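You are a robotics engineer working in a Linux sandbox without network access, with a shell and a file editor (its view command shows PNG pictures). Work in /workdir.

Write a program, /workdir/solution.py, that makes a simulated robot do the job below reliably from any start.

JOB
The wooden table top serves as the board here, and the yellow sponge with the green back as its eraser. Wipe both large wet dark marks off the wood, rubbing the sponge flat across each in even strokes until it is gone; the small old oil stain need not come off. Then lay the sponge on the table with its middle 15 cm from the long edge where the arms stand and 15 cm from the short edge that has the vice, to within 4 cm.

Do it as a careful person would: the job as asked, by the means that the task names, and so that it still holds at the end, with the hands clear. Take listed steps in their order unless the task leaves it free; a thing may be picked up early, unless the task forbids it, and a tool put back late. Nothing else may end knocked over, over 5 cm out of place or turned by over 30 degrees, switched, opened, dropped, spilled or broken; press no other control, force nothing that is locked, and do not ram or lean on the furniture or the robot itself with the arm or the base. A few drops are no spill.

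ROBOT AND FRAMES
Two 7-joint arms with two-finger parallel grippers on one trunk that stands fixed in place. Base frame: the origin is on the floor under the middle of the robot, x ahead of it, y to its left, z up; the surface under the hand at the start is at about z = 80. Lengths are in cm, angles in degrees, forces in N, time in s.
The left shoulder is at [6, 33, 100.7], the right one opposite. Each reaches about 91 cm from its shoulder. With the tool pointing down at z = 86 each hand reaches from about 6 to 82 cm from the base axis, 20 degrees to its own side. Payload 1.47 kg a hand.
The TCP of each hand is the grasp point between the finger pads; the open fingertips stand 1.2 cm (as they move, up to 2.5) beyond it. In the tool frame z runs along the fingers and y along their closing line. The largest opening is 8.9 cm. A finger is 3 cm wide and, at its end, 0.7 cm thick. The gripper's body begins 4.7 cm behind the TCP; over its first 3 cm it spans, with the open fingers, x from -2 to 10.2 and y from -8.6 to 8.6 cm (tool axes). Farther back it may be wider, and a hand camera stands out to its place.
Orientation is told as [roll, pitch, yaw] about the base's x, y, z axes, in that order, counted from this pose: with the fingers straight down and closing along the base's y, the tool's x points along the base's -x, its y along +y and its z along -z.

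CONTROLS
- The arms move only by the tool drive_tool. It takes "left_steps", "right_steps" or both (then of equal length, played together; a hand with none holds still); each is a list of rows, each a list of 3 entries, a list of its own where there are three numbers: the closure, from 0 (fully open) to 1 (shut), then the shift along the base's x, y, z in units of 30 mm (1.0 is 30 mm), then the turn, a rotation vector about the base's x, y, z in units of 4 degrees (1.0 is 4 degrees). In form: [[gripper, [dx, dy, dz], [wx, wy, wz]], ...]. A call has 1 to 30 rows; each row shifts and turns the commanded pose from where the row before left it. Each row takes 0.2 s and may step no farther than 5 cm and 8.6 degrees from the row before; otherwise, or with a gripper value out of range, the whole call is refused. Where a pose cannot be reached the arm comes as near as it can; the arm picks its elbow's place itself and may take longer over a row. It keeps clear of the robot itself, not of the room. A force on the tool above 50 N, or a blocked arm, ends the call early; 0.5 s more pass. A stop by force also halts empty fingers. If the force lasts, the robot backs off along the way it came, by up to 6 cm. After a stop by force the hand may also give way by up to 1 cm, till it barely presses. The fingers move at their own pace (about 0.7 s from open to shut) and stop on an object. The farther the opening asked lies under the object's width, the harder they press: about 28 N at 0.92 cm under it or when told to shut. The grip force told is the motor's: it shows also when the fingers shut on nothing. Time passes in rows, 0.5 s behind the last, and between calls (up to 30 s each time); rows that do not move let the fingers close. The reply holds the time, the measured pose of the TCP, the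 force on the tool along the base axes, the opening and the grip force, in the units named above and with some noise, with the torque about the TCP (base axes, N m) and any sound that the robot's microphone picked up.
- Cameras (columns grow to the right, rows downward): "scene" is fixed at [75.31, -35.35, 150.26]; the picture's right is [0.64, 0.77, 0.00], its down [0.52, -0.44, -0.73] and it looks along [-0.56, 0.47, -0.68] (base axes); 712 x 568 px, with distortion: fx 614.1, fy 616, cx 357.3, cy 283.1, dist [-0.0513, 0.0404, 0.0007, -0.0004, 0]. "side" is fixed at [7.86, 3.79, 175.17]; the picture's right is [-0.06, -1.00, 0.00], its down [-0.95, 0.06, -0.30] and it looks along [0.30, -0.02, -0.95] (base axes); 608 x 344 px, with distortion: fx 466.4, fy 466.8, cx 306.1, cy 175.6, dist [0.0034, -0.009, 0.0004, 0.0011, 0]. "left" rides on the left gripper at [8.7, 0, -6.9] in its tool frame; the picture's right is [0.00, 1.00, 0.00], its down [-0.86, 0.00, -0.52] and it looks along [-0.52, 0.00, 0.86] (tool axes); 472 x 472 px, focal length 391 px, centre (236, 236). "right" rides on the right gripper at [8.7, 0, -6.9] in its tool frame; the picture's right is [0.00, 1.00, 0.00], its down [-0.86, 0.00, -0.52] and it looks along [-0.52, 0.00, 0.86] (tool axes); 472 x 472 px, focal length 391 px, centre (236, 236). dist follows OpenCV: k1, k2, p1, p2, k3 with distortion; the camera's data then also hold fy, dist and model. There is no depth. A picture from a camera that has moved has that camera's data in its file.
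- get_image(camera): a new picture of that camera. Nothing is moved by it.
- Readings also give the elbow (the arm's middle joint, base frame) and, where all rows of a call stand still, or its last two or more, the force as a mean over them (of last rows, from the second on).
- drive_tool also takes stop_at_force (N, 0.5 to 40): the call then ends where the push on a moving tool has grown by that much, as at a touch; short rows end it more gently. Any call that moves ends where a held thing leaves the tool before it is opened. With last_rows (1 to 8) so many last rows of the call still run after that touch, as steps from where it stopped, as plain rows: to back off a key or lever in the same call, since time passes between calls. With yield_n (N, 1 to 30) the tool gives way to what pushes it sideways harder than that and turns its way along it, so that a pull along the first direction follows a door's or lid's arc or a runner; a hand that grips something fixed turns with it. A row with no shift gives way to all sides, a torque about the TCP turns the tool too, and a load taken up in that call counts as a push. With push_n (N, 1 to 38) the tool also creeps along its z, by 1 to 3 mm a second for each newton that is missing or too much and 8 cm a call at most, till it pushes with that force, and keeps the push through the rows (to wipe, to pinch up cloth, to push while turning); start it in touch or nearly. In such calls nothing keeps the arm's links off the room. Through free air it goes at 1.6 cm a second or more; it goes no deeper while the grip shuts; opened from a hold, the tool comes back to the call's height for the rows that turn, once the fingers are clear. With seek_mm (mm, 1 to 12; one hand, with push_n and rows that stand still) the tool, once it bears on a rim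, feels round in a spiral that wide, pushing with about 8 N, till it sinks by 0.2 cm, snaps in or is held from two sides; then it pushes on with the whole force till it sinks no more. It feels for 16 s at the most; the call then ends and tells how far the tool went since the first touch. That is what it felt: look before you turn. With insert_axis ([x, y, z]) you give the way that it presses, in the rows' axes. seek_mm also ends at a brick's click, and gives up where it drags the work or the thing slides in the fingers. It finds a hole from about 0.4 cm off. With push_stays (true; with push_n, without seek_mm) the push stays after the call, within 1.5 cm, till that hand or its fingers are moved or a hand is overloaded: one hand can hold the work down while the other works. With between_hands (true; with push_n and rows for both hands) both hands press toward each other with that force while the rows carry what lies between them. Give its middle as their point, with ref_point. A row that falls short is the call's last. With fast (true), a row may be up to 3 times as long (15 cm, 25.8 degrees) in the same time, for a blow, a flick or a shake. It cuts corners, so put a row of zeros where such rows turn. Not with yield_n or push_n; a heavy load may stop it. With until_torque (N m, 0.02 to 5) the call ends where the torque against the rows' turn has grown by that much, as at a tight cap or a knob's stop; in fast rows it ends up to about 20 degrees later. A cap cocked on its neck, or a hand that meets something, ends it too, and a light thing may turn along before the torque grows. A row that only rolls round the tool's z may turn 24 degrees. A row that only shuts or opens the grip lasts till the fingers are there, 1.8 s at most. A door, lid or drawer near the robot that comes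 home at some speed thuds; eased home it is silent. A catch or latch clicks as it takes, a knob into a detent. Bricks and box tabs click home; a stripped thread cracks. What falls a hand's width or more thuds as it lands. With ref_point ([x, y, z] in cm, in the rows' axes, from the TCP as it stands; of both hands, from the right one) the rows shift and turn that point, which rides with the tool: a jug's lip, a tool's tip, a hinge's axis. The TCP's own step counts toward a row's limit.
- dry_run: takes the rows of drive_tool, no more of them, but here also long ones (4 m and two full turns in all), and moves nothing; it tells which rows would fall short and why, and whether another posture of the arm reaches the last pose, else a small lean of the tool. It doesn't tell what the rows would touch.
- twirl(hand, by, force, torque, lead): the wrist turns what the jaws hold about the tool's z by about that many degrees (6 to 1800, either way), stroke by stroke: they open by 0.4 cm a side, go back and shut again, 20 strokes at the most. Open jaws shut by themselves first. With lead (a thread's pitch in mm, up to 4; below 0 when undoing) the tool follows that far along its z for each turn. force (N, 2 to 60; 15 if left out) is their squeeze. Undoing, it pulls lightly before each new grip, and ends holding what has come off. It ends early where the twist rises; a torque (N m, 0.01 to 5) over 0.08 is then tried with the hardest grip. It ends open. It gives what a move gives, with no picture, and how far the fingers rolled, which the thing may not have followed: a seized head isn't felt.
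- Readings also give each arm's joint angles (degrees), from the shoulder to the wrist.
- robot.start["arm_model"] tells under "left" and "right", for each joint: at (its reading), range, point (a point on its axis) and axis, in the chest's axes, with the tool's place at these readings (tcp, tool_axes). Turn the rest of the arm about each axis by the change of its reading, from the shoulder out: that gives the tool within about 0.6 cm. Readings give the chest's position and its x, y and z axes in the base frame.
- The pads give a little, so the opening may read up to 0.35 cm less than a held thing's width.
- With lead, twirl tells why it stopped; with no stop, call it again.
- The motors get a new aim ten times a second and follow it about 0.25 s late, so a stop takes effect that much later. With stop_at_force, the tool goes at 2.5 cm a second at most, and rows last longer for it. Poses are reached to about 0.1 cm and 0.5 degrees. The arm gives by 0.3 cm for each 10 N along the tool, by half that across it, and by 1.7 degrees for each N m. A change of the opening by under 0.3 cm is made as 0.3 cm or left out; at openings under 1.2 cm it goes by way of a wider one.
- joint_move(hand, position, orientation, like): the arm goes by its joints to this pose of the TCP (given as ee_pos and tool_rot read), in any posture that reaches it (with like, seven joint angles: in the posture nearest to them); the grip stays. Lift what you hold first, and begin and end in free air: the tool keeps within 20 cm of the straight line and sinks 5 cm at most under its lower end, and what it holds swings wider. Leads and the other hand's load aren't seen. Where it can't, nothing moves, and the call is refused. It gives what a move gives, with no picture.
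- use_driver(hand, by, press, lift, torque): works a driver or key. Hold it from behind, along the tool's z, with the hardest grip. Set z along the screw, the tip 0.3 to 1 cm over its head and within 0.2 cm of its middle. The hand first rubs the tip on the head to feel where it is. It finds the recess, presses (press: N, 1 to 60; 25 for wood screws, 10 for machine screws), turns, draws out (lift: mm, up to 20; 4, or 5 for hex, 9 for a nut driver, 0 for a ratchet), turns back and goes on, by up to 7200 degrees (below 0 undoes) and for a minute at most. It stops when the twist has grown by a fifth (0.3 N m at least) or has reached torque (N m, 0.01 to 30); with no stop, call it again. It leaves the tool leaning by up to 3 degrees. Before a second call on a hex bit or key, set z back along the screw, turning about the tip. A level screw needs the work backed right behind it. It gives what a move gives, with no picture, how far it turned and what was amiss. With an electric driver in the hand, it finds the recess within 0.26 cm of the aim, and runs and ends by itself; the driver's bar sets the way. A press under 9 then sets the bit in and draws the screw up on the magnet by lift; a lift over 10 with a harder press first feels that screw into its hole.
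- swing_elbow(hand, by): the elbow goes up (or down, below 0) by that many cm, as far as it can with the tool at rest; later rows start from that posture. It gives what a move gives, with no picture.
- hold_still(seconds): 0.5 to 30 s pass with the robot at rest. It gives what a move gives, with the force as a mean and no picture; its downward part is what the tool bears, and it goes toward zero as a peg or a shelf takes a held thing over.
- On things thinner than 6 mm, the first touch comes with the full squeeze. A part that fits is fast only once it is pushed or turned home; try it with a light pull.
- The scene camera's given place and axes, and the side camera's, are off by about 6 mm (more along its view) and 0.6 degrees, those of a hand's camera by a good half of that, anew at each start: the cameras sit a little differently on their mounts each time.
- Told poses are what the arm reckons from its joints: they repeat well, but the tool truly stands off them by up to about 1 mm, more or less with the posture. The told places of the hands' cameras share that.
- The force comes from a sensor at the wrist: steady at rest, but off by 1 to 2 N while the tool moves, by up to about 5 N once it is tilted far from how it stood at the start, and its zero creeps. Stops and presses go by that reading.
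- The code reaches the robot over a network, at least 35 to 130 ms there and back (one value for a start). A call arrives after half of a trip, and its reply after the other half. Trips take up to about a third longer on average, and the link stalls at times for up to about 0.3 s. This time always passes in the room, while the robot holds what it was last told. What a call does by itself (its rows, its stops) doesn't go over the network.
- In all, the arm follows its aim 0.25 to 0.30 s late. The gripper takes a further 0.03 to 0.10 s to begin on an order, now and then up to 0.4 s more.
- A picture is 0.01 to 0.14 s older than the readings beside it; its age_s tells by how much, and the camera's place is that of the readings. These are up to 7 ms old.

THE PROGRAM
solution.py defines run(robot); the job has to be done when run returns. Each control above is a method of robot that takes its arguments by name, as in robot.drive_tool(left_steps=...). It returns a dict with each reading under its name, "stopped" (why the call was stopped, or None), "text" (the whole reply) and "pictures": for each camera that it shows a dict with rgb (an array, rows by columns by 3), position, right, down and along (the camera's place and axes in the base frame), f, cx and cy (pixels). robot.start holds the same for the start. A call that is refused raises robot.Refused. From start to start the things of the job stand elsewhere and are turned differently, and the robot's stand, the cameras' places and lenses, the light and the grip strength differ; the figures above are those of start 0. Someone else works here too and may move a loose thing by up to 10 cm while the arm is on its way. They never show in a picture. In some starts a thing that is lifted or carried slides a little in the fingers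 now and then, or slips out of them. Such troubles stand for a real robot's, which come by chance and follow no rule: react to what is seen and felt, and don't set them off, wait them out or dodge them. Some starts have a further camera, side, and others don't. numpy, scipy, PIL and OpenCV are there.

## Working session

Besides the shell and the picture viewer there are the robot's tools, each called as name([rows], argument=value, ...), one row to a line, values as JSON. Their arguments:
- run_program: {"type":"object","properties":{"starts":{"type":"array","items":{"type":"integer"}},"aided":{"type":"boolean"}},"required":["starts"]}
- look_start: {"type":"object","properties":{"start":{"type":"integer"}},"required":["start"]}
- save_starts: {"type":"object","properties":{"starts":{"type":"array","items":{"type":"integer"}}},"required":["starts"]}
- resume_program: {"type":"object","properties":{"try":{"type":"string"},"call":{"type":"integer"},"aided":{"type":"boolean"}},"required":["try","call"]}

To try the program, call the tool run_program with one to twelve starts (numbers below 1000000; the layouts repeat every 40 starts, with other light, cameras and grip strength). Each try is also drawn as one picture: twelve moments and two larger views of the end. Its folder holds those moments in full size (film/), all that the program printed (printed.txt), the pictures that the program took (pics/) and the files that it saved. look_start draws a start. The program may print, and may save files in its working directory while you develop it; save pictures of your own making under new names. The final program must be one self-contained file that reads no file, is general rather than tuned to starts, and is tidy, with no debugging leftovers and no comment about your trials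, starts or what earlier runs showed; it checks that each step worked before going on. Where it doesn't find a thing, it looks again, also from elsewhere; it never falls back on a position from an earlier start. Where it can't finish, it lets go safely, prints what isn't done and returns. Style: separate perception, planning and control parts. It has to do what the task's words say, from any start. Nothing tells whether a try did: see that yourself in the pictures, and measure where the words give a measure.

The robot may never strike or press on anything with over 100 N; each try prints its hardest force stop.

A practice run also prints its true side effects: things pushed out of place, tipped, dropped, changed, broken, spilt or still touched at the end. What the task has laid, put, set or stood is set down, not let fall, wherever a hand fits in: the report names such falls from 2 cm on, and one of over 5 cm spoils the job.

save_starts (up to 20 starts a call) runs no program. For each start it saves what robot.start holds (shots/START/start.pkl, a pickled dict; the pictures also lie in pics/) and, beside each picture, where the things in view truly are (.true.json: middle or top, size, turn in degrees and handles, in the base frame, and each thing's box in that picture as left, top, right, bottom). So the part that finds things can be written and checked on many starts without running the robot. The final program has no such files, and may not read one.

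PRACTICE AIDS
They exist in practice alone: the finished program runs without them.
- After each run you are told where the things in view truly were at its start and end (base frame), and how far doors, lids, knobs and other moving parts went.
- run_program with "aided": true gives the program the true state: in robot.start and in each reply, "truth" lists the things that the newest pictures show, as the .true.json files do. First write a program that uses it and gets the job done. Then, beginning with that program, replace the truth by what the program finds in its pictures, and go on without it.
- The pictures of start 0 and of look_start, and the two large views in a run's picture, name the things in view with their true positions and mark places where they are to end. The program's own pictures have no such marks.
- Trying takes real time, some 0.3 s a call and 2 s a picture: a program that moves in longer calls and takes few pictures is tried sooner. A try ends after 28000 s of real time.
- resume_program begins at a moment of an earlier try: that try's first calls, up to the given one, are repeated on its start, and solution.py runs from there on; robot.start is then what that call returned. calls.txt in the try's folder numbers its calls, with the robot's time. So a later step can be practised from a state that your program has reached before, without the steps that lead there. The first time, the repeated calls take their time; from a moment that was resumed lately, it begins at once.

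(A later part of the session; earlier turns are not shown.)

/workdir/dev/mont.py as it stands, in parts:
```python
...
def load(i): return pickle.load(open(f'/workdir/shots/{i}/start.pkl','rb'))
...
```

View /workdir/dev/m_scene_0.png

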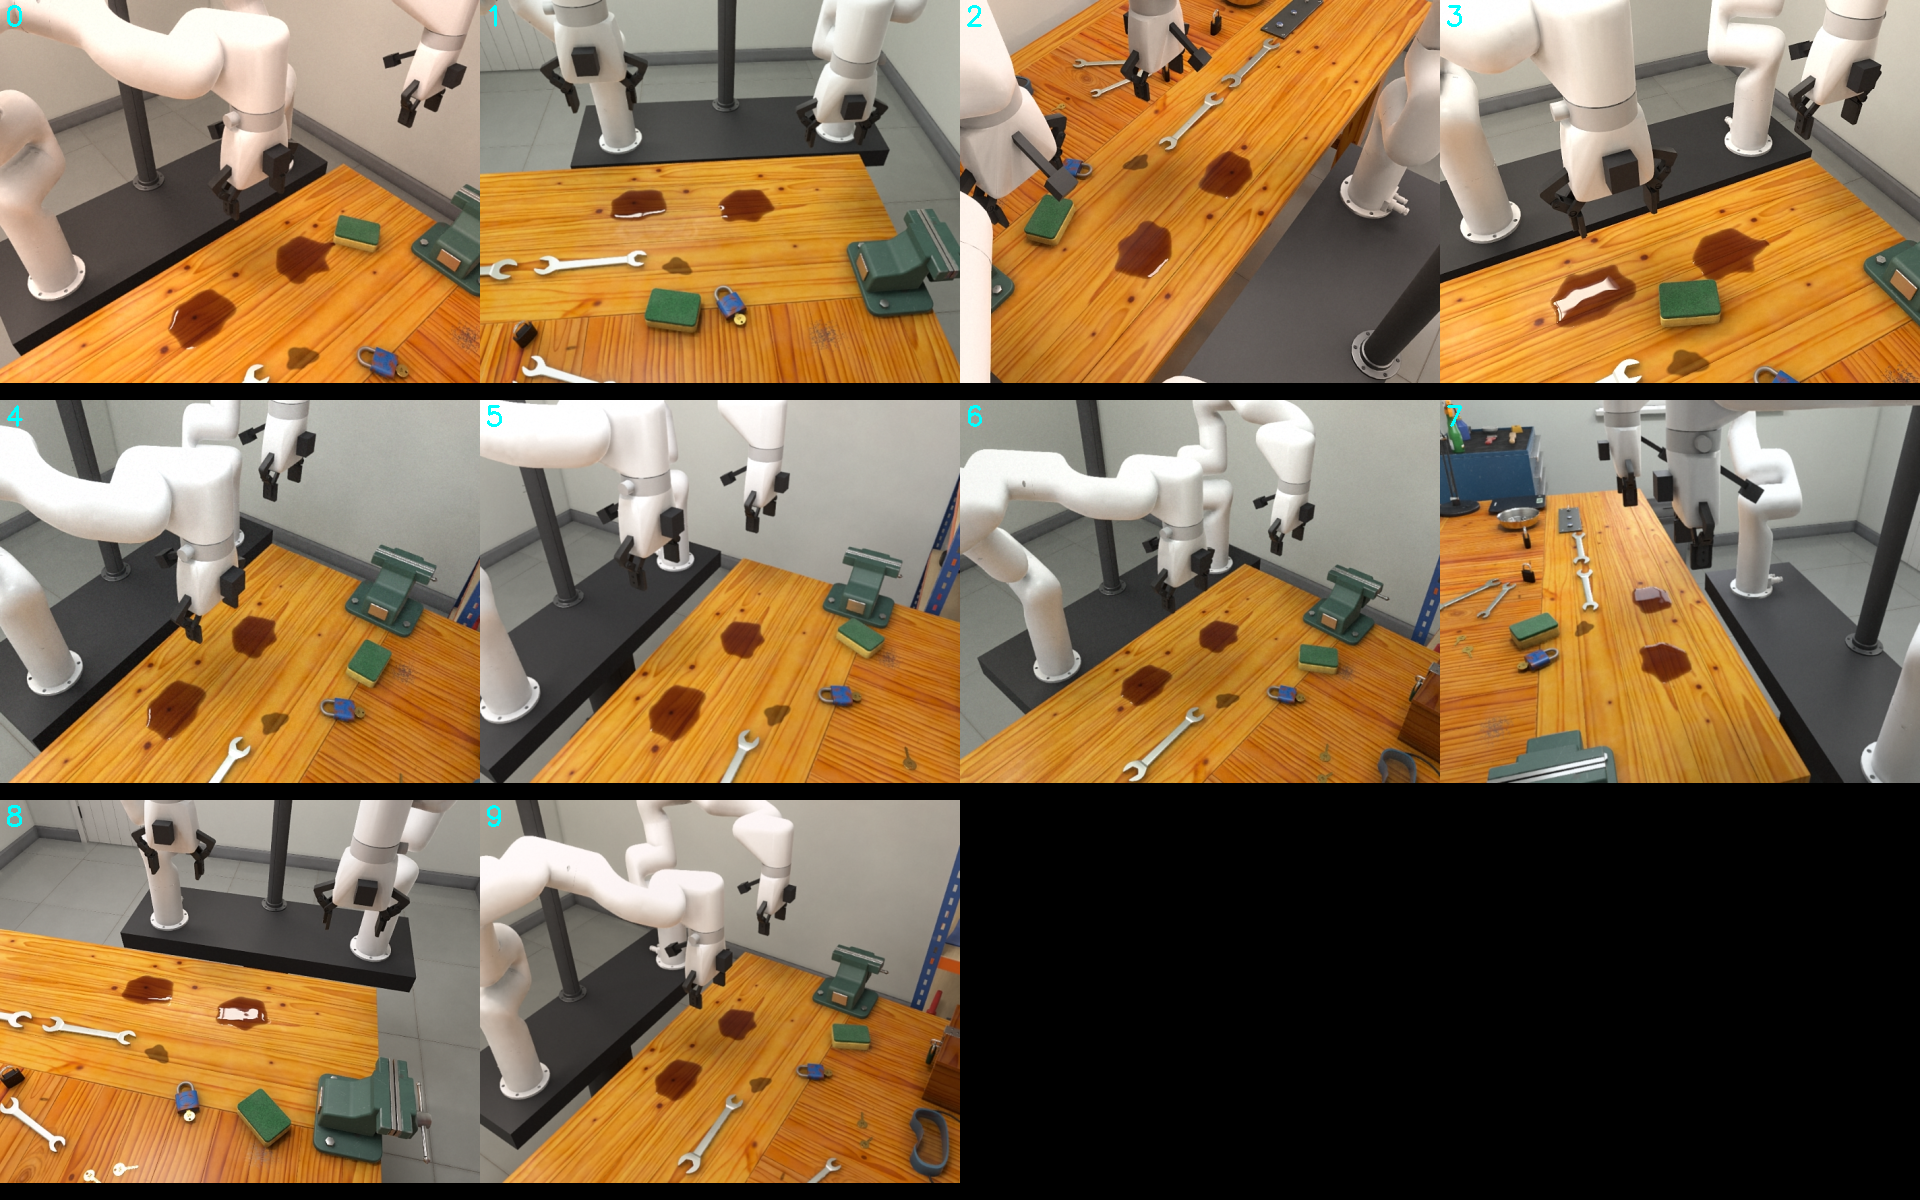

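View /workdir/dev/m_scene_1.png

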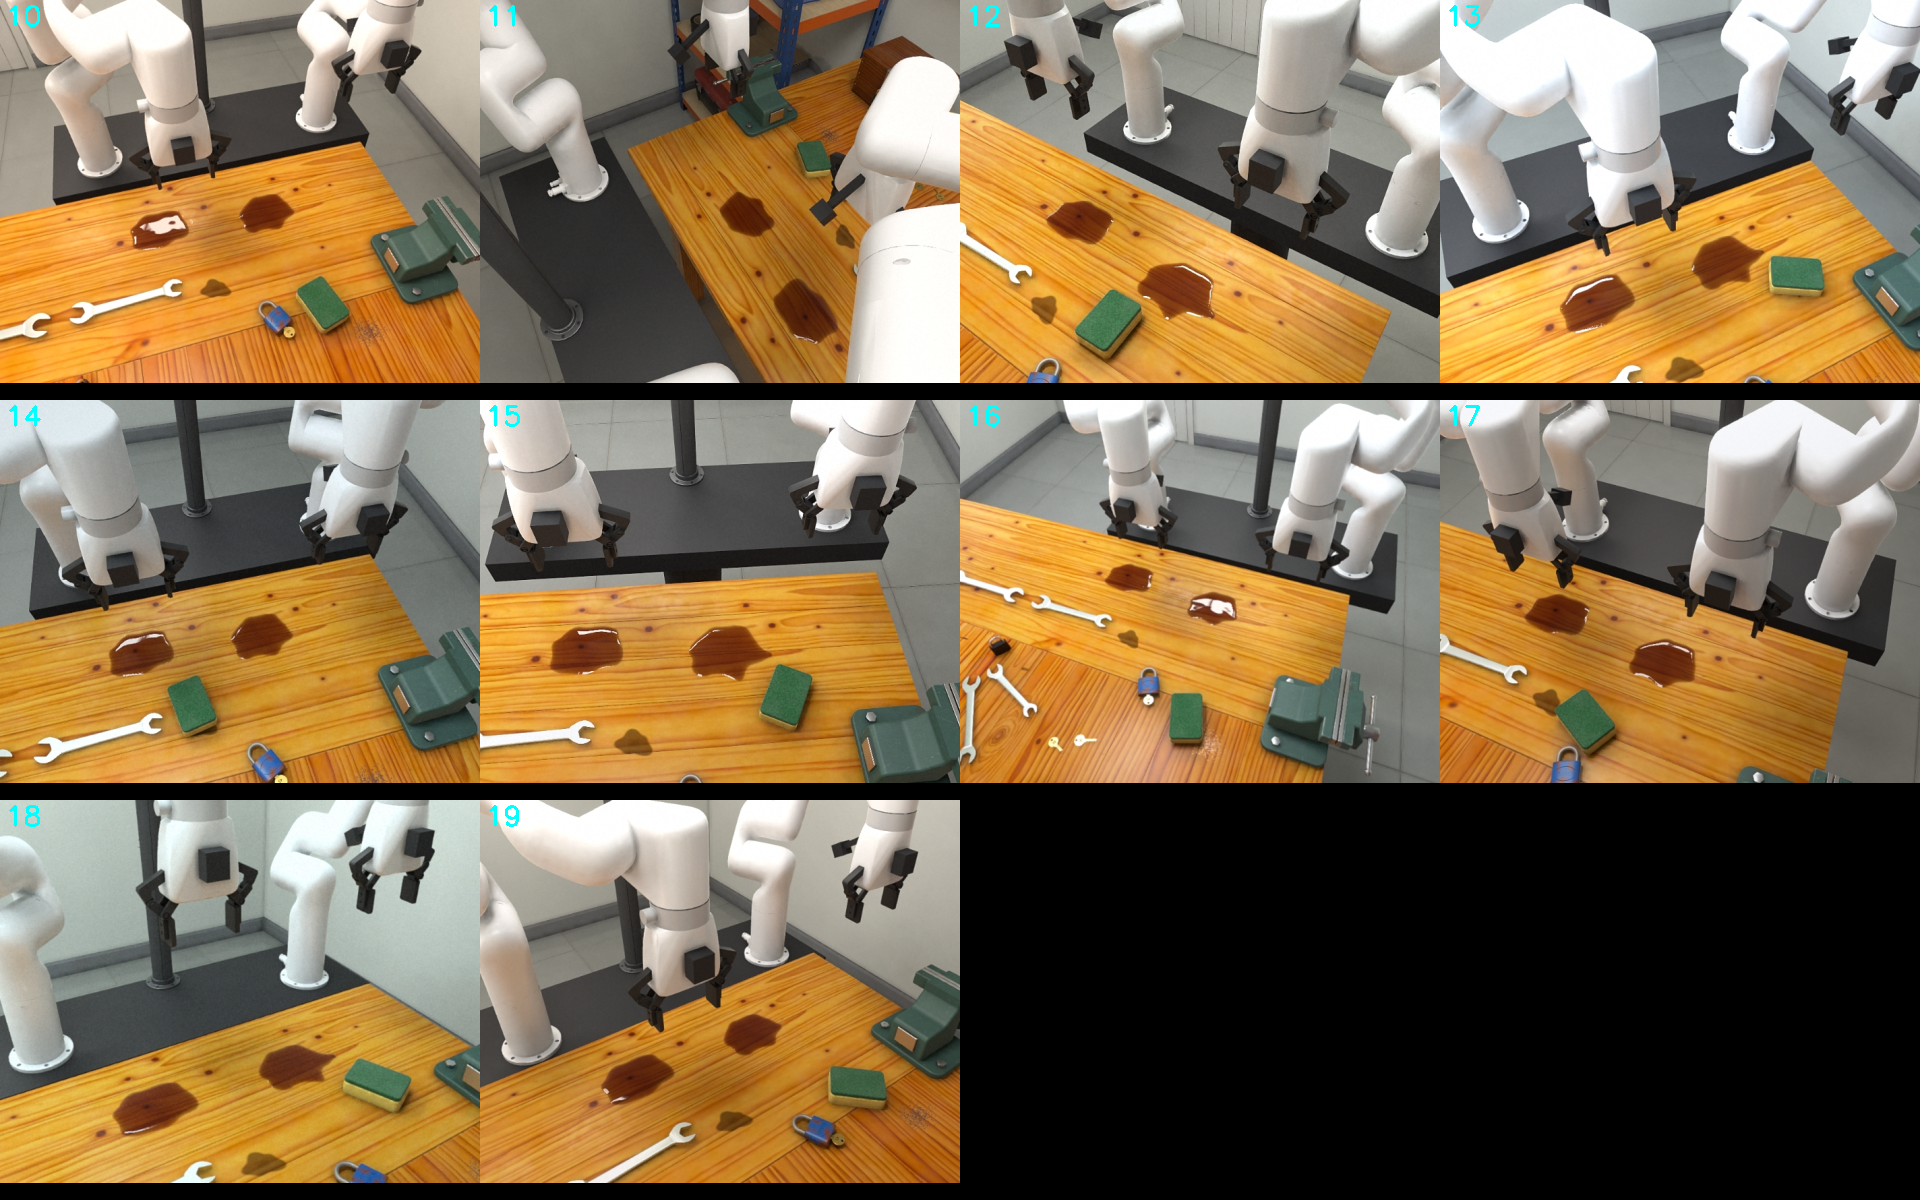

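```bash
cd /workdir; python3 - <<'E'
import json,glob
for i in range(20):
    seen={}
    for f in glob.glob(f'shots/{i}/pics/*.true.json'):
        d=json.load(open(f))
        for th in d['things']: seen[th['name']]=th
        ex={k:v for k,v in d.items() if k not in('things','time_s')}
    print(i,{k:v for k,v in seen['sponge'].items() if k!='box'},seen.get('wooden table top'),ex)
E
```

```text
0 {'name': 'sponge', 'centre': [43.9, 23.8, 81.6], 'corners': [[49.3, 23.6, 80.3], [46.1, 28.7, 81.7], [38.5, 24.0, 82.9], [41.7, 18.9, 81.7]], 'top_z': 83.2} None {}
1 {'name': 'sponge', 'centre': [66.6, -16.7, 81.6], 'corners': [[70.5, -13.0, 82.9], [64.7, -11.7, 80.3], [62.7, -20.4, 80.3], [68.5, -21.7, 81.7]], 'top_z': 83.2} {'name': 'wooden table top', 'top': [67.5, -45.0, 80.0], 'size': [152.0, 83.0], 'yaw': -90.0} {}
2 {'name': 'sponge', 'centre': [54.1, 16.6, 81.6], 'corners': [[58.5, 13.5, 80.3], [55.3, 21.8, 82.9], [49.7, 19.7, 80.3], [52.9, 11.3, 80.3]], 'top_z': 83.2} {'name': 'wooden table top', 'top': [62.5, -35.0, 80.0], 'size': [152.0, 83.0], 'yaw': -90.0} {}
3 {'name': 'sponge', 'centre': [47.7, -6.4, 81.6], 'corners': [[52.1, -3.3, 80.3], [46.5, -1.1, 80.3], [43.3, -9.5, 82.9], [48.8, -11.7, 80.3]], 'top_z': 83.2} {'name': 'wooden table top', 'top': [67.5, -40.0, 80.0], 'size': [152.0, 83.0], 'yaw': -90.0} {}
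4 {'name': 'sponge', 'centre': [65.8, 7.3, 81.6], 'corners': [[68.7, 2.7, 81.7], [68.9, 11.7, 80.3], [62.9, 11.8, 81.7], [62.7, 2.9, 82.9]], 'top_z': 83.2} {'name': 'wooden table top', 'top': [67.5, -45.0, 80.0], 'size': [152.0, 83.0], 'yaw': -90.0} {}
5 {'name': 'sponge', 'centre': [70.5, 17.6, 81.6], 'corners': [[75.8, 18.7, 81.7], [67.5, 22.0, 82.9], [65.2, 16.5, 80.3], [73.5, 13.1, 80.3]], 'top_z': 83.2} {'name': 'wooden table top', 'top': [72.5, -40.0, 80.0], 'size': [152.0, 83.0], 'yaw': -90.0} {}
6 {'name': 'sponge', 'centre': [60.9, 8.6, 81.6], 'corners': [[66.3, 8.2, 82.9], [63.3, 13.4, 80.3], [55.5, 8.9, 80.3], [58.5, 3.8, 80.3]], 'top_z': 83.2} {'name': 'wooden table top', 'top': [62.5, -45.0, 80.0], 'size': [152.0, 83.0], 'yaw': -90.0} {}
7 {'name': 'sponge', 'centre': [66.9, -15.7, 81.6], 'corners': [[72.2, -16.6, 80.3], [69.8, -11.1, 80.3], [61.6, -14.8, 81.7], [64.0, -20.3, 80.3]], 'top_z': 83.2} {'name': 'wooden table top', 'top': [67.5, -45.0, 80.0], 'size': [152.0, 83.0], 'yaw': -90.0} {}
8 {'name': 'sponge', 'centre': [71.4, 9.9, 81.6], 'corners': [[76.6, 11.4, 82.9], [72.0, 15.3, 80.3], [66.2, 8.4, 80.3], [70.8, 4.5, 81.7]], 'top_z': 83.2} {'name': 'wooden table top', 'top': [72.5, -45.0, 80.0], 'size': [152.0, 83.0], 'yaw': -90.0} {}
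9 {'name': 'sponge', 'centre': [74.4, 20.0, 81.6], 'corners': [[79.7, 19.3, 80.3], [77.1, 24.7, 81.7], [69.1, 20.7, 82.9], [71.7, 15.3, 80.3]], 'top_z': 83.2} {'name': 'wooden table top', 'top': [72.5, -35.0, 80.0], 'size': [152.0, 83.0], 'yaw': -90.0} {}
10 {'name': 'sponge', 'centre': [65.8, 8.5, 81.6], 'corners': [[70.9, 6.7, 80.3], [69.4, 12.5, 81.7], [60.7, 10.3, 82.9], [62.2, 4.5, 80.3]], 'top_z': 83.2} None {}
11 {'name': 'sponge', 'centre': [58.1, 5.1, 81.6], 'corners': [[62.5, 8.2, 82.9], [56.9, 10.3, 80.3], [53.7, 2.0, 80.3], [59.3, -0.2, 80.3]], 'top_z': 83.2} {'name': 'wooden table top', 'top': [62.5, -45.0, 80.0], 'size': [152.0, 83.0], 'yaw': -90.0} {}
12 {'name': 'sponge', 'centre': [57.6, 0.8, 81.6], 'corners': [[62.2, -2.1, 82.9], [62.0, 3.9, 81.7], [53.0, 3.6, 80.3], [53.2, -2.3, 81.7]], 'top_z': 83.2} None {}
13 {'name': 'sponge', 'centre': [49.7, 15.2, 81.6], 'corners': [[54.5, 17.6, 80.3], [49.4, 20.6, 80.3], [44.9, 12.8, 82.9], [50.0, 9.8, 80.3]], 'top_z': 83.2} None {}
14 {'name': 'sponge', 'centre': [52.5, -11.7, 81.6], 'corners': [[57.5, -13.8, 80.3], [56.3, -7.9, 81.7], [47.5, -9.6, 82.9], [48.6, -15.5, 81.7]], 'top_z': 83.2} None {}
15 {'name': 'sponge', 'centre': [55.5, 14.6, 81.6], 'corners': [[60.9, 15.2, 80.3], [52.9, 19.3, 81.7], [50.2, 13.9, 80.3], [58.1, 9.9, 80.3]], 'top_z': 83.2} {'name': 'wooden table top', 'top': [72.5, -40.0, 80.0], 'size': [152.0, 83.0], 'yaw': -90.0} {}
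16 {'name': 'sponge', 'centre': [70.1, 4.7, 81.6], 'corners': [[75.3, 3.4, 80.3], [73.3, 9.0, 81.7], [64.9, 6.0, 82.9], [66.9, 0.4, 81.7]], 'top_z': 83.2} {'name': 'wooden table top', 'top': [67.5, -45.0, 80.0], 'size': [152.0, 83.0], 'yaw': -90.0} {}
17 {'name': 'sponge', 'centre': [57.2, -2.2, 81.6], 'corners': [[61.9, 0.5, 81.7], [56.5, 3.1, 80.3], [52.5, -4.9, 80.3], [57.9, -7.6, 80.3]], 'top_z': 83.2} {'name': 'wooden table top', 'top': [67.5, -40.0, 80.0], 'size': [152.0, 83.0], 'yaw': -90.0} {}
18 {'name': 'sponge', 'centre': [52.7, 13.2, 81.6], 'corners': [[58.0, 12.5, 80.3], [55.4, 17.9, 81.7], [47.4, 13.9, 82.9], [50.0, 8.5, 80.3]], 'top_z': 83.2} {'name': 'wooden table top', 'top': [67.5, -40.0, 80.0], 'size': [152.0, 83.0], 'yaw': -90.0} {}
19 {'name': 'sponge', 'centre': [58.5, 10.6, 81.6], 'corners': [[63.8, 11.7, 81.7], [59.4, 15.9, 80.3], [53.2, 9.4, 80.3], [57.6, 5.3, 80.3]], 'top_z': 83.2} {'name': 'wooden table top', 'top': [62.5, -40.0, 80.0], 'size': [152.0, 83.0], 'yaw': -90.0} {}
```

View /workdir/dev/m_left_0.png

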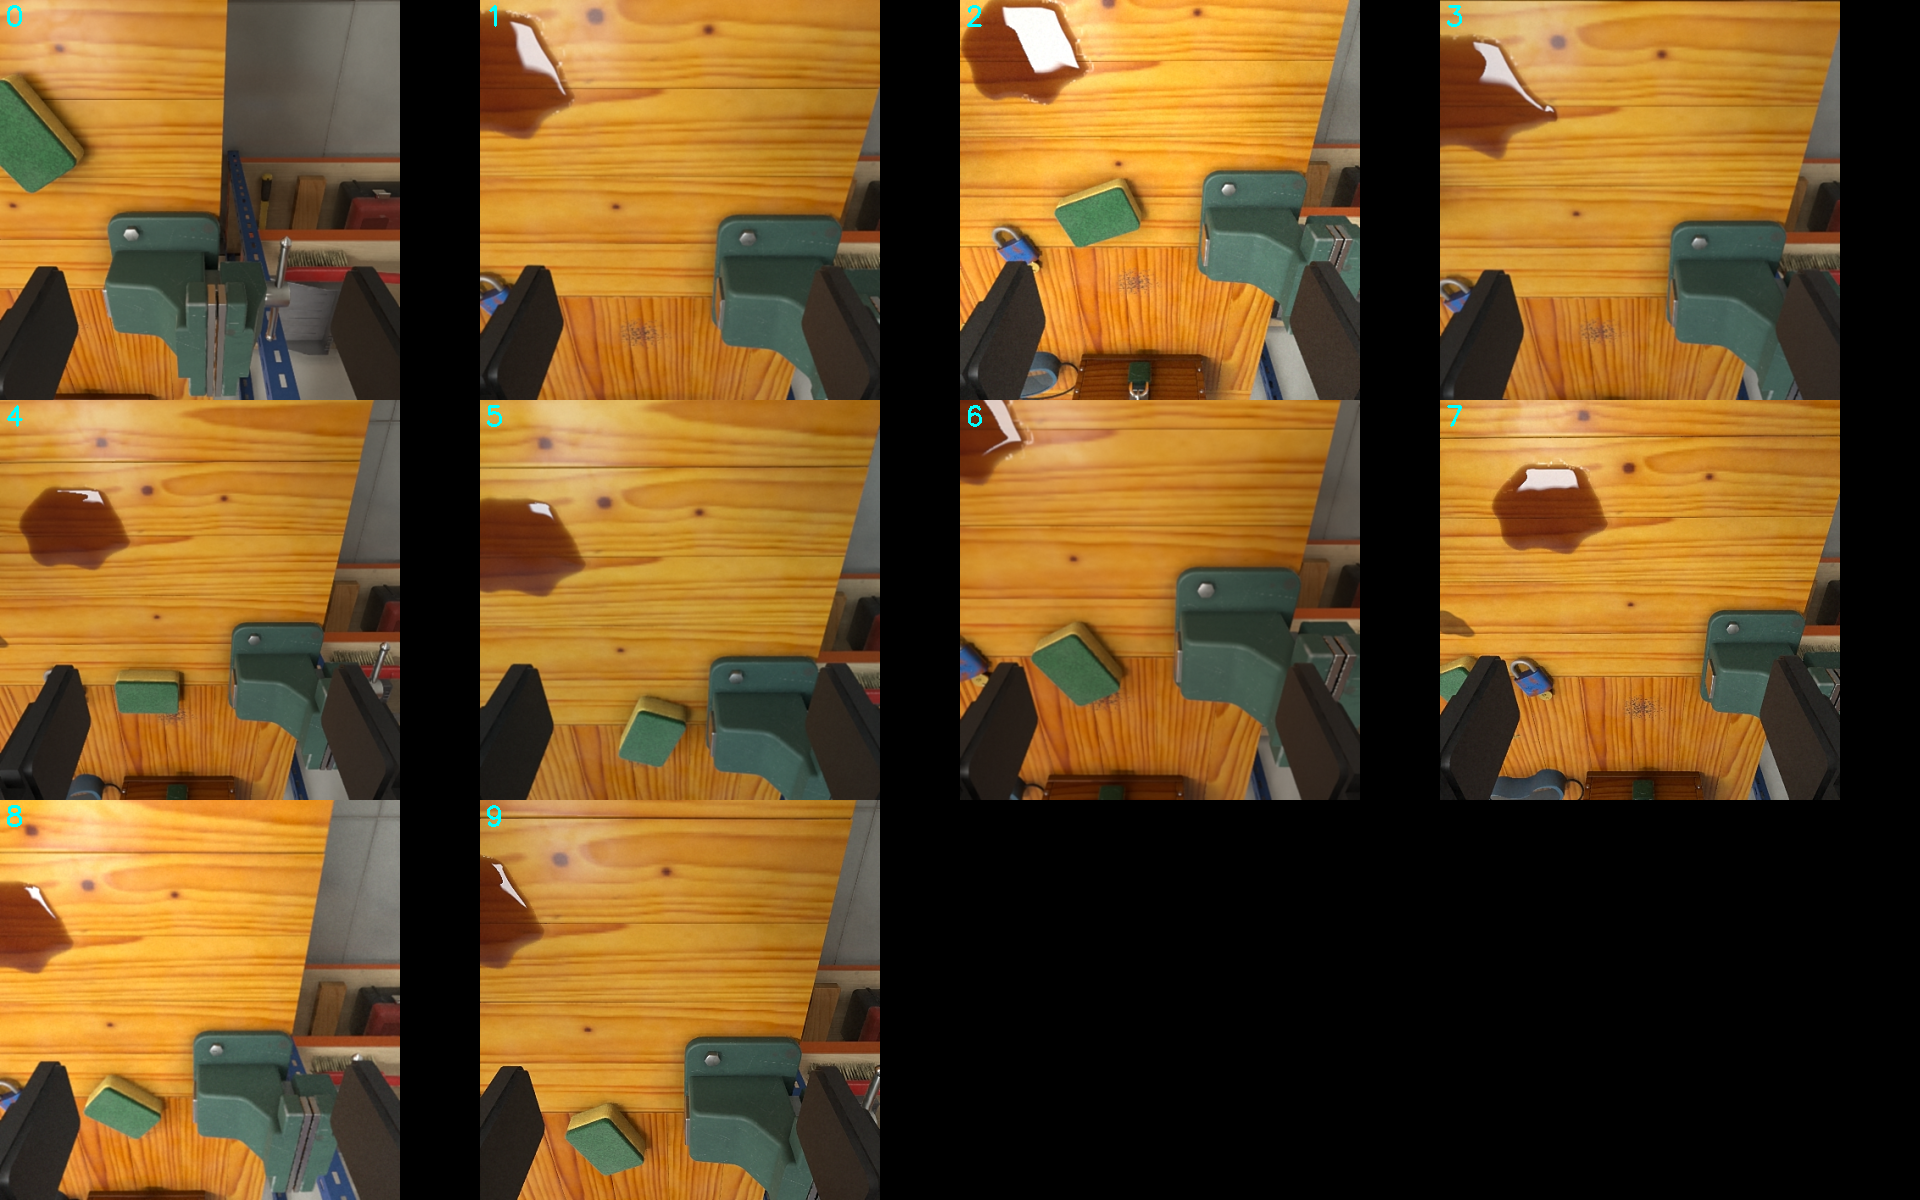

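```bash
cd /workdir; cat > dev/ortho.py <<'E'
import pickle,sys,numpy as np,cv2,json
from mont import load
def project(p,P):
    d=P-np.asarray(p['position'])
    x=d@np.asarray(p['right']);y=d@np.asarray(p['down']);z=d@np.asarray(p['along'])
    zz=np.maximum(z,1e-3);x=x/zz;y=y/zz
    if 'dist' in p:
        k1,k2,p1,p2,k3=p['dist'];r2=np.minimum(x*x+y*y,2);g=1+k1*r2+k2*r2**2+k3*r2**3
        x,y=x*g+2*p1*x*y+p2*(r2+2*x*x),y*g+p1*(r2+2*y*y)+2*p2*x*y
    u=p['f']*x+p['cx'];v=p.get('fy',p['f'])*y+p['cy']
    u[z<1]=-1e4
    return u,v
def ortho(p,x0=10,x1=90,y0=-50,y1=55,res=0.2,z=80):
    xs=np.arange(x1,x0,-res);ys=np.arange(y1,y0,-res)
    X,Y=np.meshgrid(xs,ys,indexing='ij')
    u,v=project(p,np.stack([X,Y,np.full_like(X,z)],-1))
    im=cv2.remap(p['rgb'],u.astype('f4'),v.astype('f4'),cv2.INTER_LINEAR)
    for x in range(x0,x1,10):
        for y in range(y0,y1,10):
            cv2.drawMarker(im,(int((y1-y)/res),int((x1-x)/res)),(0,255,255) if y else (255,0,255),cv2.MARKER_CROSS,5)
    return im
if __name__=='__main__':
    rows=[]
    for i in map(int,sys.argv[1:]):
        s=load(i)
        rows.append(np.hstack([ortho(s['pictures'][c]) for c in ['scene','side','left','right']]))
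    cv2.imwrite('/workdir/dev/o.png',np.vstack(rows)[:,:,::-1])
E
cd dev; python3 ortho.py 0 4 11
```

```text
(no output)
```

View /workdir/dev/o.png

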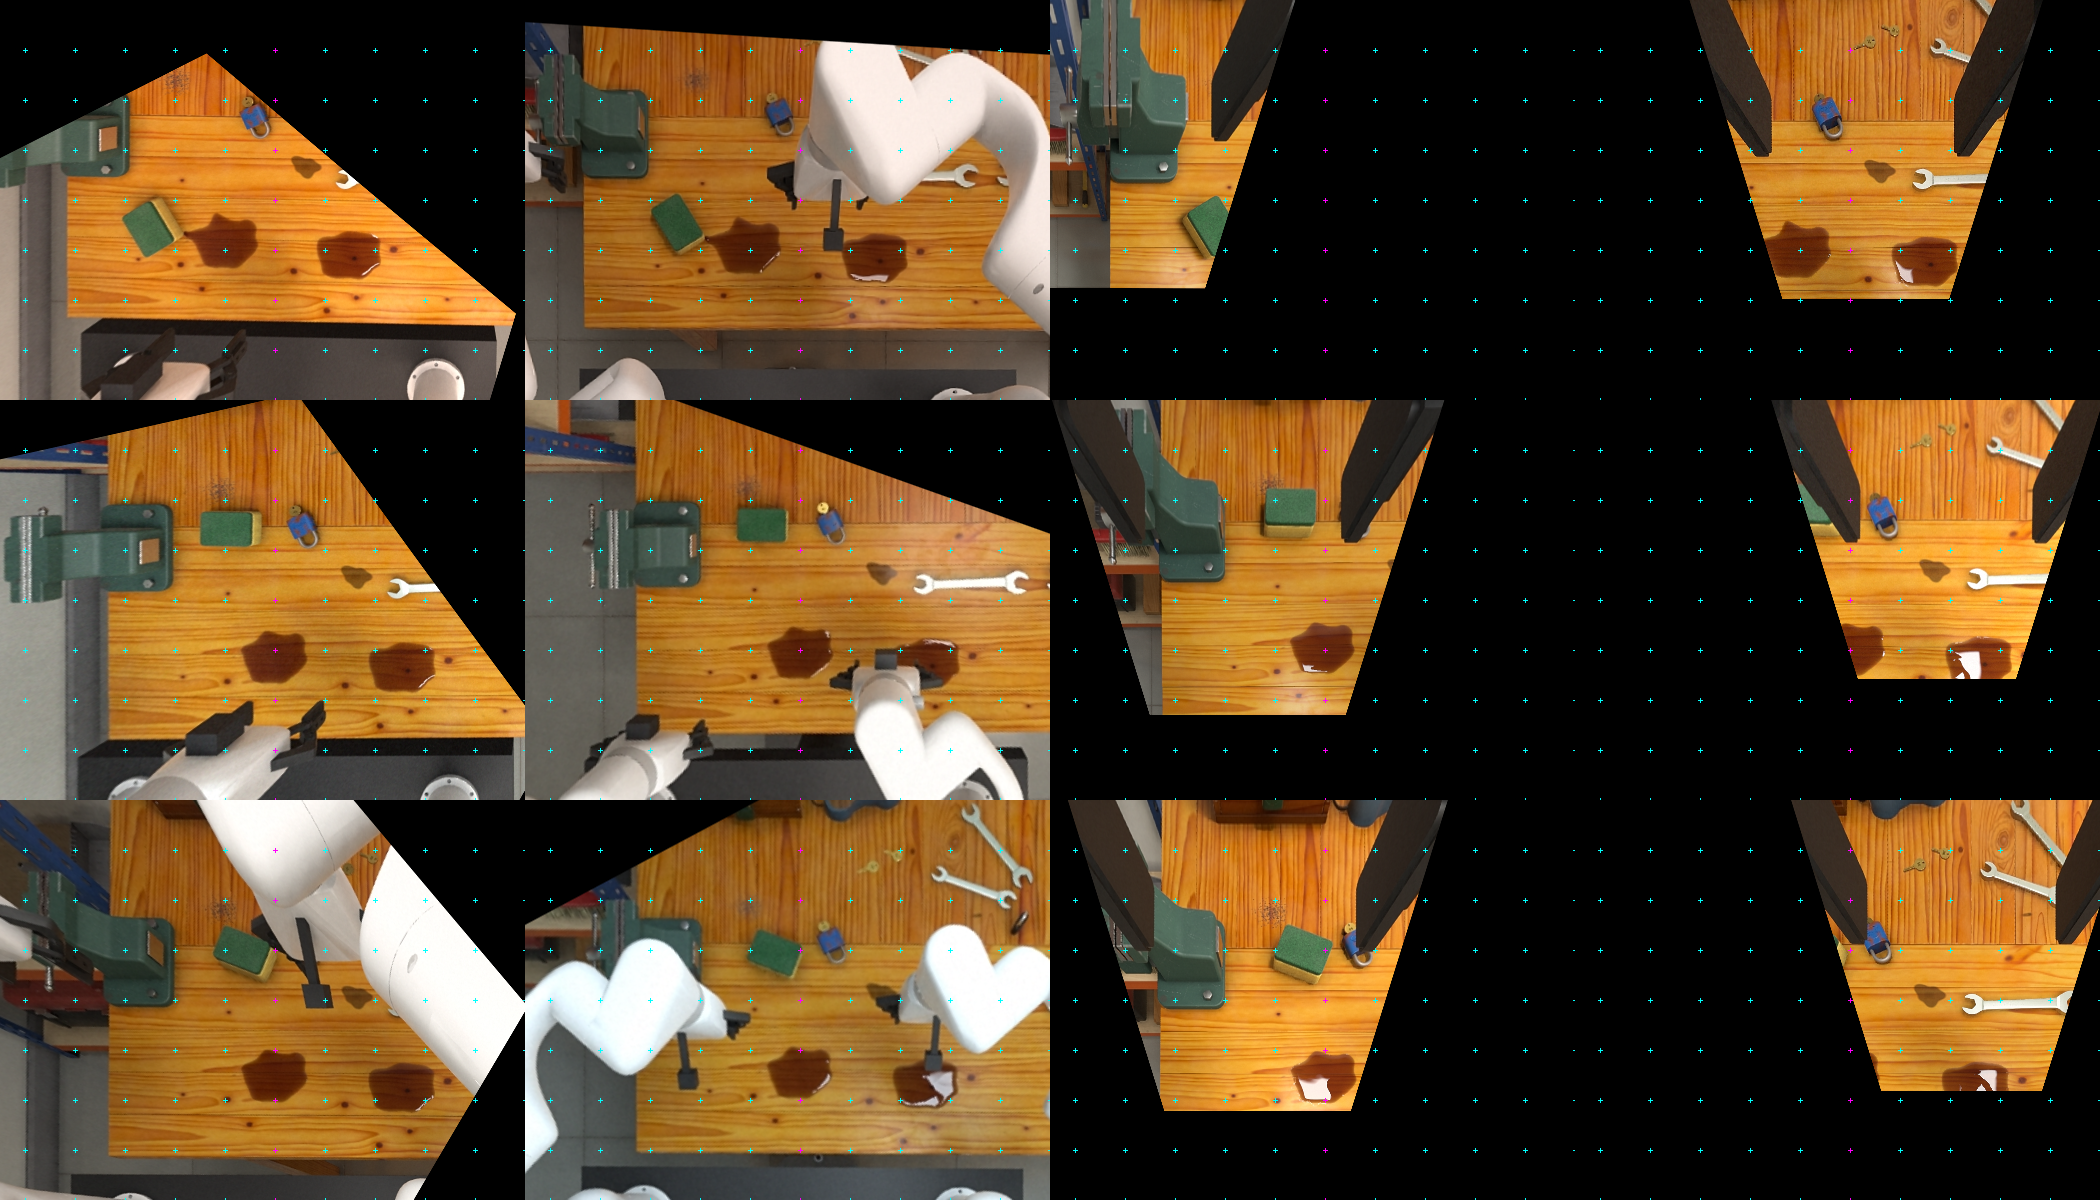

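```bash
cd /workdir/dev; python3 - <<'E'
from mont import load
import numpy as np
for i in range(20):
    s=load(i); o=[]
    for h,sy in(('left',33),('right',-33)):
        p=s[h+'_ee_pos']; az=np.degrees(np.arctan2(p[1]-sy,p[0]-6))
        o.append((round(az),s[h+'_joint angles'],s['arm_model'][h]['axis'][6][2],s['arm_model'][h]['point'][0]))
    print(i,*o)
E
```

```text
0 (13, [-38.6, -24.7, 21.0, 124.8, 8.8, 78.6, 158.9], 1.0, [6.0, 33.0, 0.0]) (42, [38.3, -6.5, 3.7, 109.9, 0.4, 76.5, -138.1], -1.0, [6.0, -33.0, 0.0])
1 (-24, [39.5, -13.6, -13.9, 122.2, -3.4, 71.1, -152.9], 1.0, [6.0, 33.0, 0.0]) (10, [88.6, -43.3, -49.9, 110.6, -32.1, 99.0, -137.8], -1.0, [6.0, -33.0, 0.0])
2 (-14, [76.8, -40.6, -41.1, 117.5, -25.5, 94.8, -139.0], 1.0, [6.0, 33.0, 0.0]) (31, [26.6, -4.0, 4.2, 109.5, 0.3, 74.5, -149.3], -1.0, [6.0, -33.0, 0.0])
3 (-18, [37.6, -22.9, -16.2, 126.1, -6.4, 76.0, -156.0], 1.0, [6.0, 33.0, 0.0]) (25, [83.2, -20.1, -50.6, 119.7, -16.1, 74.1, -141.0], -1.0, [6.0, -33.0, 0.0])
4 (-30, [61.0, -27.9, -22.7, 117.2, -10.4, 88.9, -139.1], 1.0, [6.0, 33.0, 0.0]) (23, [82.3, -24.8, -49.4, 120.3, -19.1, 77.2, -139.9], -1.0, [6.0, -33.0, 0.0])
5 (-18, [37.7, -22.5, -16.2, 126.1, -6.3, 75.6, -155.8], 1.0, [6.0, 33.0, 0.0]) (32, [59.2, -24.8, -21.2, 119.0, -8.7, 84.4, -139.4], -1.0, [6.0, -33.0, 0.0])
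6 (-22, [39.2, -17.2, -15.0, 121.5, -4.5, 75.1, -154.0], 1.0, [6.0, 33.0, 0.0]) (21, [81.4, -29.3, -46.2, 114.6, -20.8, 86.7, -139.6], -1.0, [6.0, -33.0, 0.0])
7 (-35, [51.3, -17.9, -13.3, 111.8, -4.1, 85.7, -141.1], 1.0, [6.0, 33.0, 0.0]) (12, [91.0, -45.1, -52.3, 115.3, -34.2, 95.2, -134.8], -1.0, [6.0, -33.0, 0.0])
8 (-19, [37.4, -21.3, -15.0, 118.8, -5.4, 81.9, -155.9], 1.0, [6.0, 33.0, 0.0]) (29, [64.5, -30.0, -25.1, 117.2, -12.2, 90.4, -137.7], -1.0, [6.0, -33.0, 0.0])
9 (-6, [33.5, -19.0, -24.0, 124.2, -7.9, 73.4, -167.1], 1.0, [6.0, 33.0, 0.0]) (35, [29.1, 1.5, 5.7, 106.2, -0.2, 72.3, -145.2], -1.0, [6.0, -33.0, 0.0])
10 (-14, [84.5, -43.8, -44.0, 115.8, -29.1, 97.7, -134.6], 1.0, [6.0, 33.0, 0.0]) (28, [45.8, -8.7, -16.6, 114.0, -2.6, 74.3, -149.9], -1.0, [6.0, -33.0, 0.0])
11 (-32, [61.1, -24.2, -22.4, 117.8, -9.0, 84.9, -138.7], 1.0, [6.0, 33.0, 0.0]) (17, [78.0, -36.3, -46.0, 125.6, -25.6, 82.5, -138.2], -1.0, [6.0, -33.0, 0.0])
12 (-21, [38.6, -19.3, -15.3, 122.3, -5.2, 76.4, -154.7], 1.0, [6.0, 33.0, 0.0]) (21, [81.7, -29.0, -46.6, 115.4, -20.8, 85.7, -139.5], -1.0, [6.0, -33.0, 0.0])
13 (-7, [80.1, -47.3, -47.4, 120.5, -32.9, 94.9, -139.4], 1.0, [6.0, 33.0, 0.0]) (28, [52.9, -9.5, -23.1, 112.7, -3.8, 76.2, -149.0], -1.0, [6.0, -33.0, 0.0])
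14 (-22, [39.1, -16.8, -14.5, 118.6, -4.3, 77.8, -153.9], 1.0, [6.0, 33.0, 0.0]) (24, [85.4, -23.3, -50.5, 115.2, -18.1, 80.5, -139.6], -1.0, [6.0, -33.0, 0.0])
15 (-17, [36.8, -23.6, -15.4, 121.6, -6.2, 81.2, -156.6], 1.0, [6.0, 33.0, 0.0]) (24, [85.4, -22.6, -50.3, 113.6, -17.5, 81.7, -139.9], -1.0, [6.0, -33.0, 0.0])
16 (-22, [39.2, -16.5, -14.7, 122.4, -4.3, 73.6, -153.8], 1.0, [6.0, 33.0, 0.0]) (25, [83.3, -19.6, -50.3, 118.4, -15.5, 74.9, -141.2], -1.0, [6.0, -33.0, 0.0])
17 (-24, [64.1, -17.3, -35.0, 119.2, -10.1, 75.2, -147.0], 1.0, [6.0, 33.0, 0.0]) (25, [84.6, -20.0, -52.2, 121.2, -16.5, 72.1, -140.7], -1.0, [6.0, -33.0, 0.0])
18 (-18, [84.8, -37.1, -47.2, 117.2, -26.3, 89.9, -135.9], 1.0, [6.0, 33.0, 0.0]) (35, [47.3, -17.4, -9.9, 114.8, -3.0, 82.3, -141.7], -1.0, [6.0, -33.0, 0.0])
19 (-11, [67.0, -29.9, -43.3, 120.5, -20.2, 82.7, -149.6], 1.0, [6.0, 33.0, 0.0]) (26, [83.3, -18.7, -51.2, 120.7, -15.3, 72.0, -141.5], -1.0, [6.0, -33.0, 0.0])
```

```bash
cd /workdir; cat > dev/lib.py <<'E'
import numpy as np, cv2, pickle
from scipy.spatial.transform import Rotation as Rot
SH={'left':np.array([6,33.]),'right':np.array([6,-33.])}
SG={'left':1,'right':-1}
def wrap(a): return (a+180)%360-180
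class A:
    def __init__(s,robot,hand):
        s.robot=robot;s.h=hand;s.r=robot.start;s.g=0.0
    @property
    def pos(s): return np.array(s.r[s.h+'_ee_pos'],float)
    @property
    def rpy(s): return np.array(s.r[s.h+'_tool_rot'],float)
    def az(s,p): d=np.array(p[:2])-SH[s.h]; return np.degrees(np.arctan2(d[1],d[0]))
    def twist(s,p,yaw): return wrap(SG[s.h]*(yaw-s.az(p))-180)
    def show(s,tag=''):
        r=s.r;h=s.h
        print(tag,'t',r['t'],r[h+'_ee_pos'],r[h+'_tool_rot'],'F',r[h+'_force'],'T',r[h+'_torque'],'w',r[h+'_width'],r[h+'_grasp_force'],r[h+'_joint angles'],r['stopped'])
    def drive(s,rows,**k):
        for i in range(0,len(rows),30):
            s.r=s.robot.drive_tool(**{s.h+'_steps':rows[i:i+30]},**k)
            if s.r['stopped']: break
        return s.r
    def rows(s,d,turn=(0,0,0),step=4.0):
        d=np.array(d,float);turn=np.array(turn,float)
        n=int(max(1,np.ceil(np.linalg.norm(d)/step),np.ceil(np.linalg.norm(turn)/8)))
        return [[s.g,list(map(float,d/n/3)),list(map(float,turn/n/4))] for _ in range(n)]
    def go(s,p,yaw,step=4.0,**k):
        t0=s.twist(s.pos,s.rpy[2]); j7=s.r[s.h+'_joint angles'][6]; t0=j7+wrap(t0-j7)
        t1=s.twist(p,yaw)
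        dy=SG[s.h]*(t1-t0)+wrap(s.az(p)-s.az(s.pos))
        s.drive(s.rows(np.array(p)-s.pos,(0,0,dy),step),**k)
        if not s.r['stopped']:
            e=(Rot.from_euler('xyz',[0,0,yaw],degrees=True)*Rot.from_euler('xyz',s.rpy,degrees=True).inv()).as_rotvec(degrees=True)
            if np.linalg.norm(e)>0.6 or np.linalg.norm(np.array(p)-s.pos)>0.2:
                s.show('  corr')
                s.drive(s.rows(np.array(p)-s.pos,e,step),**k)
        s.show('go')
    def grip(s,g,n=1):
        s.g=g; s.drive([[g,[0,0,0],[0,0,0]]]*n); s.show('grip %.2f'%g)
N=[0]
def snap(robot,cam,tag):
    r=robot.get_image(camera=cam); p=r['pictures'][cam]
    pickle.dump(p,open(f'p_{N[0]:02d}_{tag}_{cam}.pkl','wb')); N[0]+=1
    return r
E
cat > dev/e1.py <<'E'
def run(robot):
    L=A(robot,'left');R=A(robot,'right')
    sp=[t for t in robot.start['truth'] if t['name']=='sponge'][0] if isinstance(robot.start['truth'],list) else None
    print(robot.start['truth'])
    c=np.array(sp['centre']);k=np.array(sp['corners'])[:,:2]
    e=[k[1]-k[0],k[2]-k[1]];e=max(e,key=np.linalg.norm);yaw=np.degrees(np.arctan2(e[1],e[0]))
    yaw=min([yaw,yaw+180],key=lambda y:abs(L.twist(c,y)))
    print(yaw)
    R.go([30,-35,110],-90)
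    print(robot.dry_run(left_steps=[[0,[0,-5,0],[0,0,0]],[0,[20,-5,0],[0,0,0]]]))
    L.go([c[0],c[1],105],yaw); print(L.r['text'],L.r.keys(),L.r['pictures'].keys())
    snap(robot,'left','a');snap(robot,'scene','a')
    L.go([c[0],c[1],92],yaw);snap(robot,'left','b')
    L.go([c[0],c[1],83.4],yaw,step=2);snap(robot,'left','c')
    for g in [0.28,0.33,0.38,0.43,0.48]:
        L.grip(g)
    snap(robot,'left','d');snap(robot,'scene','d')
    L.go([c[0],c[1],87],yaw,step=2);snap(robot,'left','e')
    L.go([41,22,87],180)
    L.drive(L.rows([0,0,-5],step=0.4),stop_at_force=3);L.show('touch');print(L.r['text'])
    for f in (4,8):
        L.drive([[L.g,[0,0,0],[0,0,0]]]*8,push_n=f);L.show('push');print(L.r['text'])
    snap(robot,'left','f');snap(robot,'scene','f')
    L.drive(L.rows([0,-24,0],step=1.5),push_n=8);L.show('stroke');print(L.r['text'])
    snap(robot,'left','g');snap(robot,'scene','g')
    L.go(L.pos+[0,0,4],180)
    L.go([41,28,87],180)
    snap(robot,'scene','h');snap(robot,'side','h')
E
cat dev/lib.py dev/e1.py > solution.py
```

```text
(no output)
```

run_program(starts=[0], aided=true)

```text
start 0: the program ran to its end; ended at 36 s after 33 calls; force stops 0; side effects: sponge is still touched; picture: runs/002_start0/film.png
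truly, at the start (base frame, cm): sponge middle [43.9, 23.8, 81.6]; vice jaw middle [62.0, 42.0, 87.0], slid to -0.0 (shut 0.0, open 8.0); vice screw bar middle [62.0, 49.5, 84.6], turned to -0.0 degrees (shut 0.0, open 200.0); blue padlock shackle middle [63.2, 2.9, 80.9], slid to 0.01 (shut 0.0, open 0.9); twenty-two millimetre spanner middle [53.8, -23.9, 80.4], turned -88.0 degrees; blue padlock middle [66.2, 4.2, 80.9], turned -65.0 degrees; blue padlock key middle [68.1, 5.0, 80.9], turned -65.0 degrees
truly, at the end (base frame, cm): sponge middle [41.0, 28.1, 84.6]; wooden table top top [67.5, -35.0, 80.0], turned -90.0 degrees; vice jaw middle [62.0, 42.0, 87.0], slid to -0.0 (shut 0.0, open 8.0); vice screw bar middle [62.0, 49.5, 84.6], turned to -0.0 degrees (shut 0.0, open 200.0); blue padlock shackle middle [63.2, 2.9, 80.9], slid to 0.01 (shut 0.0, open 0.9); blue padlock middle [66.2, 4.2, 80.9], turned -65.0 degrees; blue padlock key middle [68.1, 5.0, 80.9], turned -65.0 degrees; twenty-two millimetre spanner middle [53.8, -23.9, 80.4], turned -88.0 degrees; twenty-four millimetre spanner middle [54.6, -51.5, 80.5], turned 91.0 degrees
truly, parts that move: vice jaw slides from 0 (shut) to 80 (open) mm: -0 at the start, -0 to -0 on the way, -0 at the end; vice screw bar turns from 0 (shut) to 200 (open) degrees: -0 at the start, -0 to -0 on the way, -0 at the end; blue padlock shackle slides from 0 (shut) to 9 (open) mm: 0.1 at the start, 0.1 to 0.1 on the way, 0.1 at the end
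 93.9, -86.7]
right_elbow: [-11.32, -36.69, 124.6]
left joints allow a turn about the tool's z of: [190.0, -160.0]
chest position: [0.02, -0.0, 100.71]
chest axes: [[1.0, 0.0, 0.0], [0.0, 1.0, 0.0], [0.0, 0.0, 1.0]]
push t 27.3 [41.1, 21.95, 83.31] [0.1, 0.1, 179.9] F [-0.6, 0.7, 6.8] T [-0.02, 0.0, 0.01] w 4.89 7.8 [0.2, -6.4, 17.4, 148.5, 3.2, 37.4, 14.9] None
t: 27.3
left_ee_pos: [41.1, 21.95, 83.31]
left_tool_rot: [0.1, 0.1, 179.9]
left_force: [-0.6, 0.7, 6.8]
left_mean force: [-0.56, 0.24, 5.83]
left_torque: [-0.02, 0.0, 0.01]
left_width: 4.89
left_grasp_force: 7.8
left_joint angles: [0.2, -6.4, 17.4, 148.5, 3.2, 37.4, 14.9]
left_elbow: [7.72, 31.4, 130.41]
right_ee_pos: [29.9, -35.0, 109.99]
right_tool_rot: [0.1, 0.0, -89.9]
right_force: [-0.1, -0.1, 0.3]
right_mean force: [0.07, -0.09, 0.26]
right_torque: [0.0, -0.03, 0.01]
right_width: 8.88
right_grasp_force: 0.2
right_joint angles: [9.5, -46.6, -8.2, 132.3, -6.0, 93.9, -86.7]
right_elbow: [-11.32, -36.69, 124.6]
left joints allow a turn about the tool's z of: [190.0, -160.0]
chest position: [0.01, -0.0, 100.71]
chest axes: [[1.0, 0.0, 0.0001], [0.0, 1.0, 0.0], [-0.0001, 0.0, 1.0]]
stroke t 31.4 [41.19, -1.82, 83.11] [-0.3, 0.0, -180.0] F [0.2, 5.2, 7.4] T [0.11, 0.02, 0.0] w 4.89 7.9 [18.7, 17.4, 27.0, 121.1, -11.6, 44.0, 53.1] None
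t: 31.4
left_ee_pos: [41.19, -1.82, 83.11]
left_tool_rot: [-0.3, 0.0, -180.0]
left_force: [0.2, 5.2, 7.4]
left_torque: [0.11, 0.02, 0.0]
left_width: 4.89
left_grasp_force: 7.9
left_joint angles: [18.7, 17.4, 27.0, 121.1, -11.6, 44.0, 53.1]
left_elbow: [17.8, 26.49, 127.29]
right_ee_pos: [29.9, -34.99, 110.0]
right_tool_rot: [0.1, -0.1, -89.9]
right_force: [0.2, 0.1, 0.4]
right_torque: [-0.01, 0.02, 0.01]
right_width: 8.88
right_grasp_force: 0.1
right_joint angles: [9.5, -46.6, -8.2, 132.3, -6.0, 93.9, -86.7]
right_elbow: [-11.32, -36.69, 124.6]
left joints allow a turn about the tool's z of: [260.0, -130.0]
chest position: [0.02, 0.01, 100.71]
chest axes: [[1.0, 0.0, 0.0001], [0.0, 1.0, -0.0001], [-0.0001, 0.0001, 1.0]]
  corr t 32.5 [41.05, -2.03, 86.78] [0.3, 0.0, -179.9] F [0.0, -0.1, -0.5] T [0.0, 0.0, 0.01] w 4.8 5.7 [17.7, 13.2, 28.3, 119.7, -8.0, 48.7, 50.8] None
go t 33.4 [41.17, -1.81, 87.08] [-0.5, -0.1, -180.0] F [0.0, -0.1, -0.6] T [0.01, 0.0, 0.0] w 4.8 5.1 [17.9, 13.2, 28.2, 119.0, -8.4, 50.0, 50.9] None
go t 35.6 [40.95, 28.06, 86.98] [-0.3, -0.1, -180.0] F [-0.3, -0.1, -0.1] T [0.02, -0.07, 0.01] w 4.8 5.8 [-0.5, -14.1, 8.7, 148.9, 2.6, 45.2, 6.2] None
```

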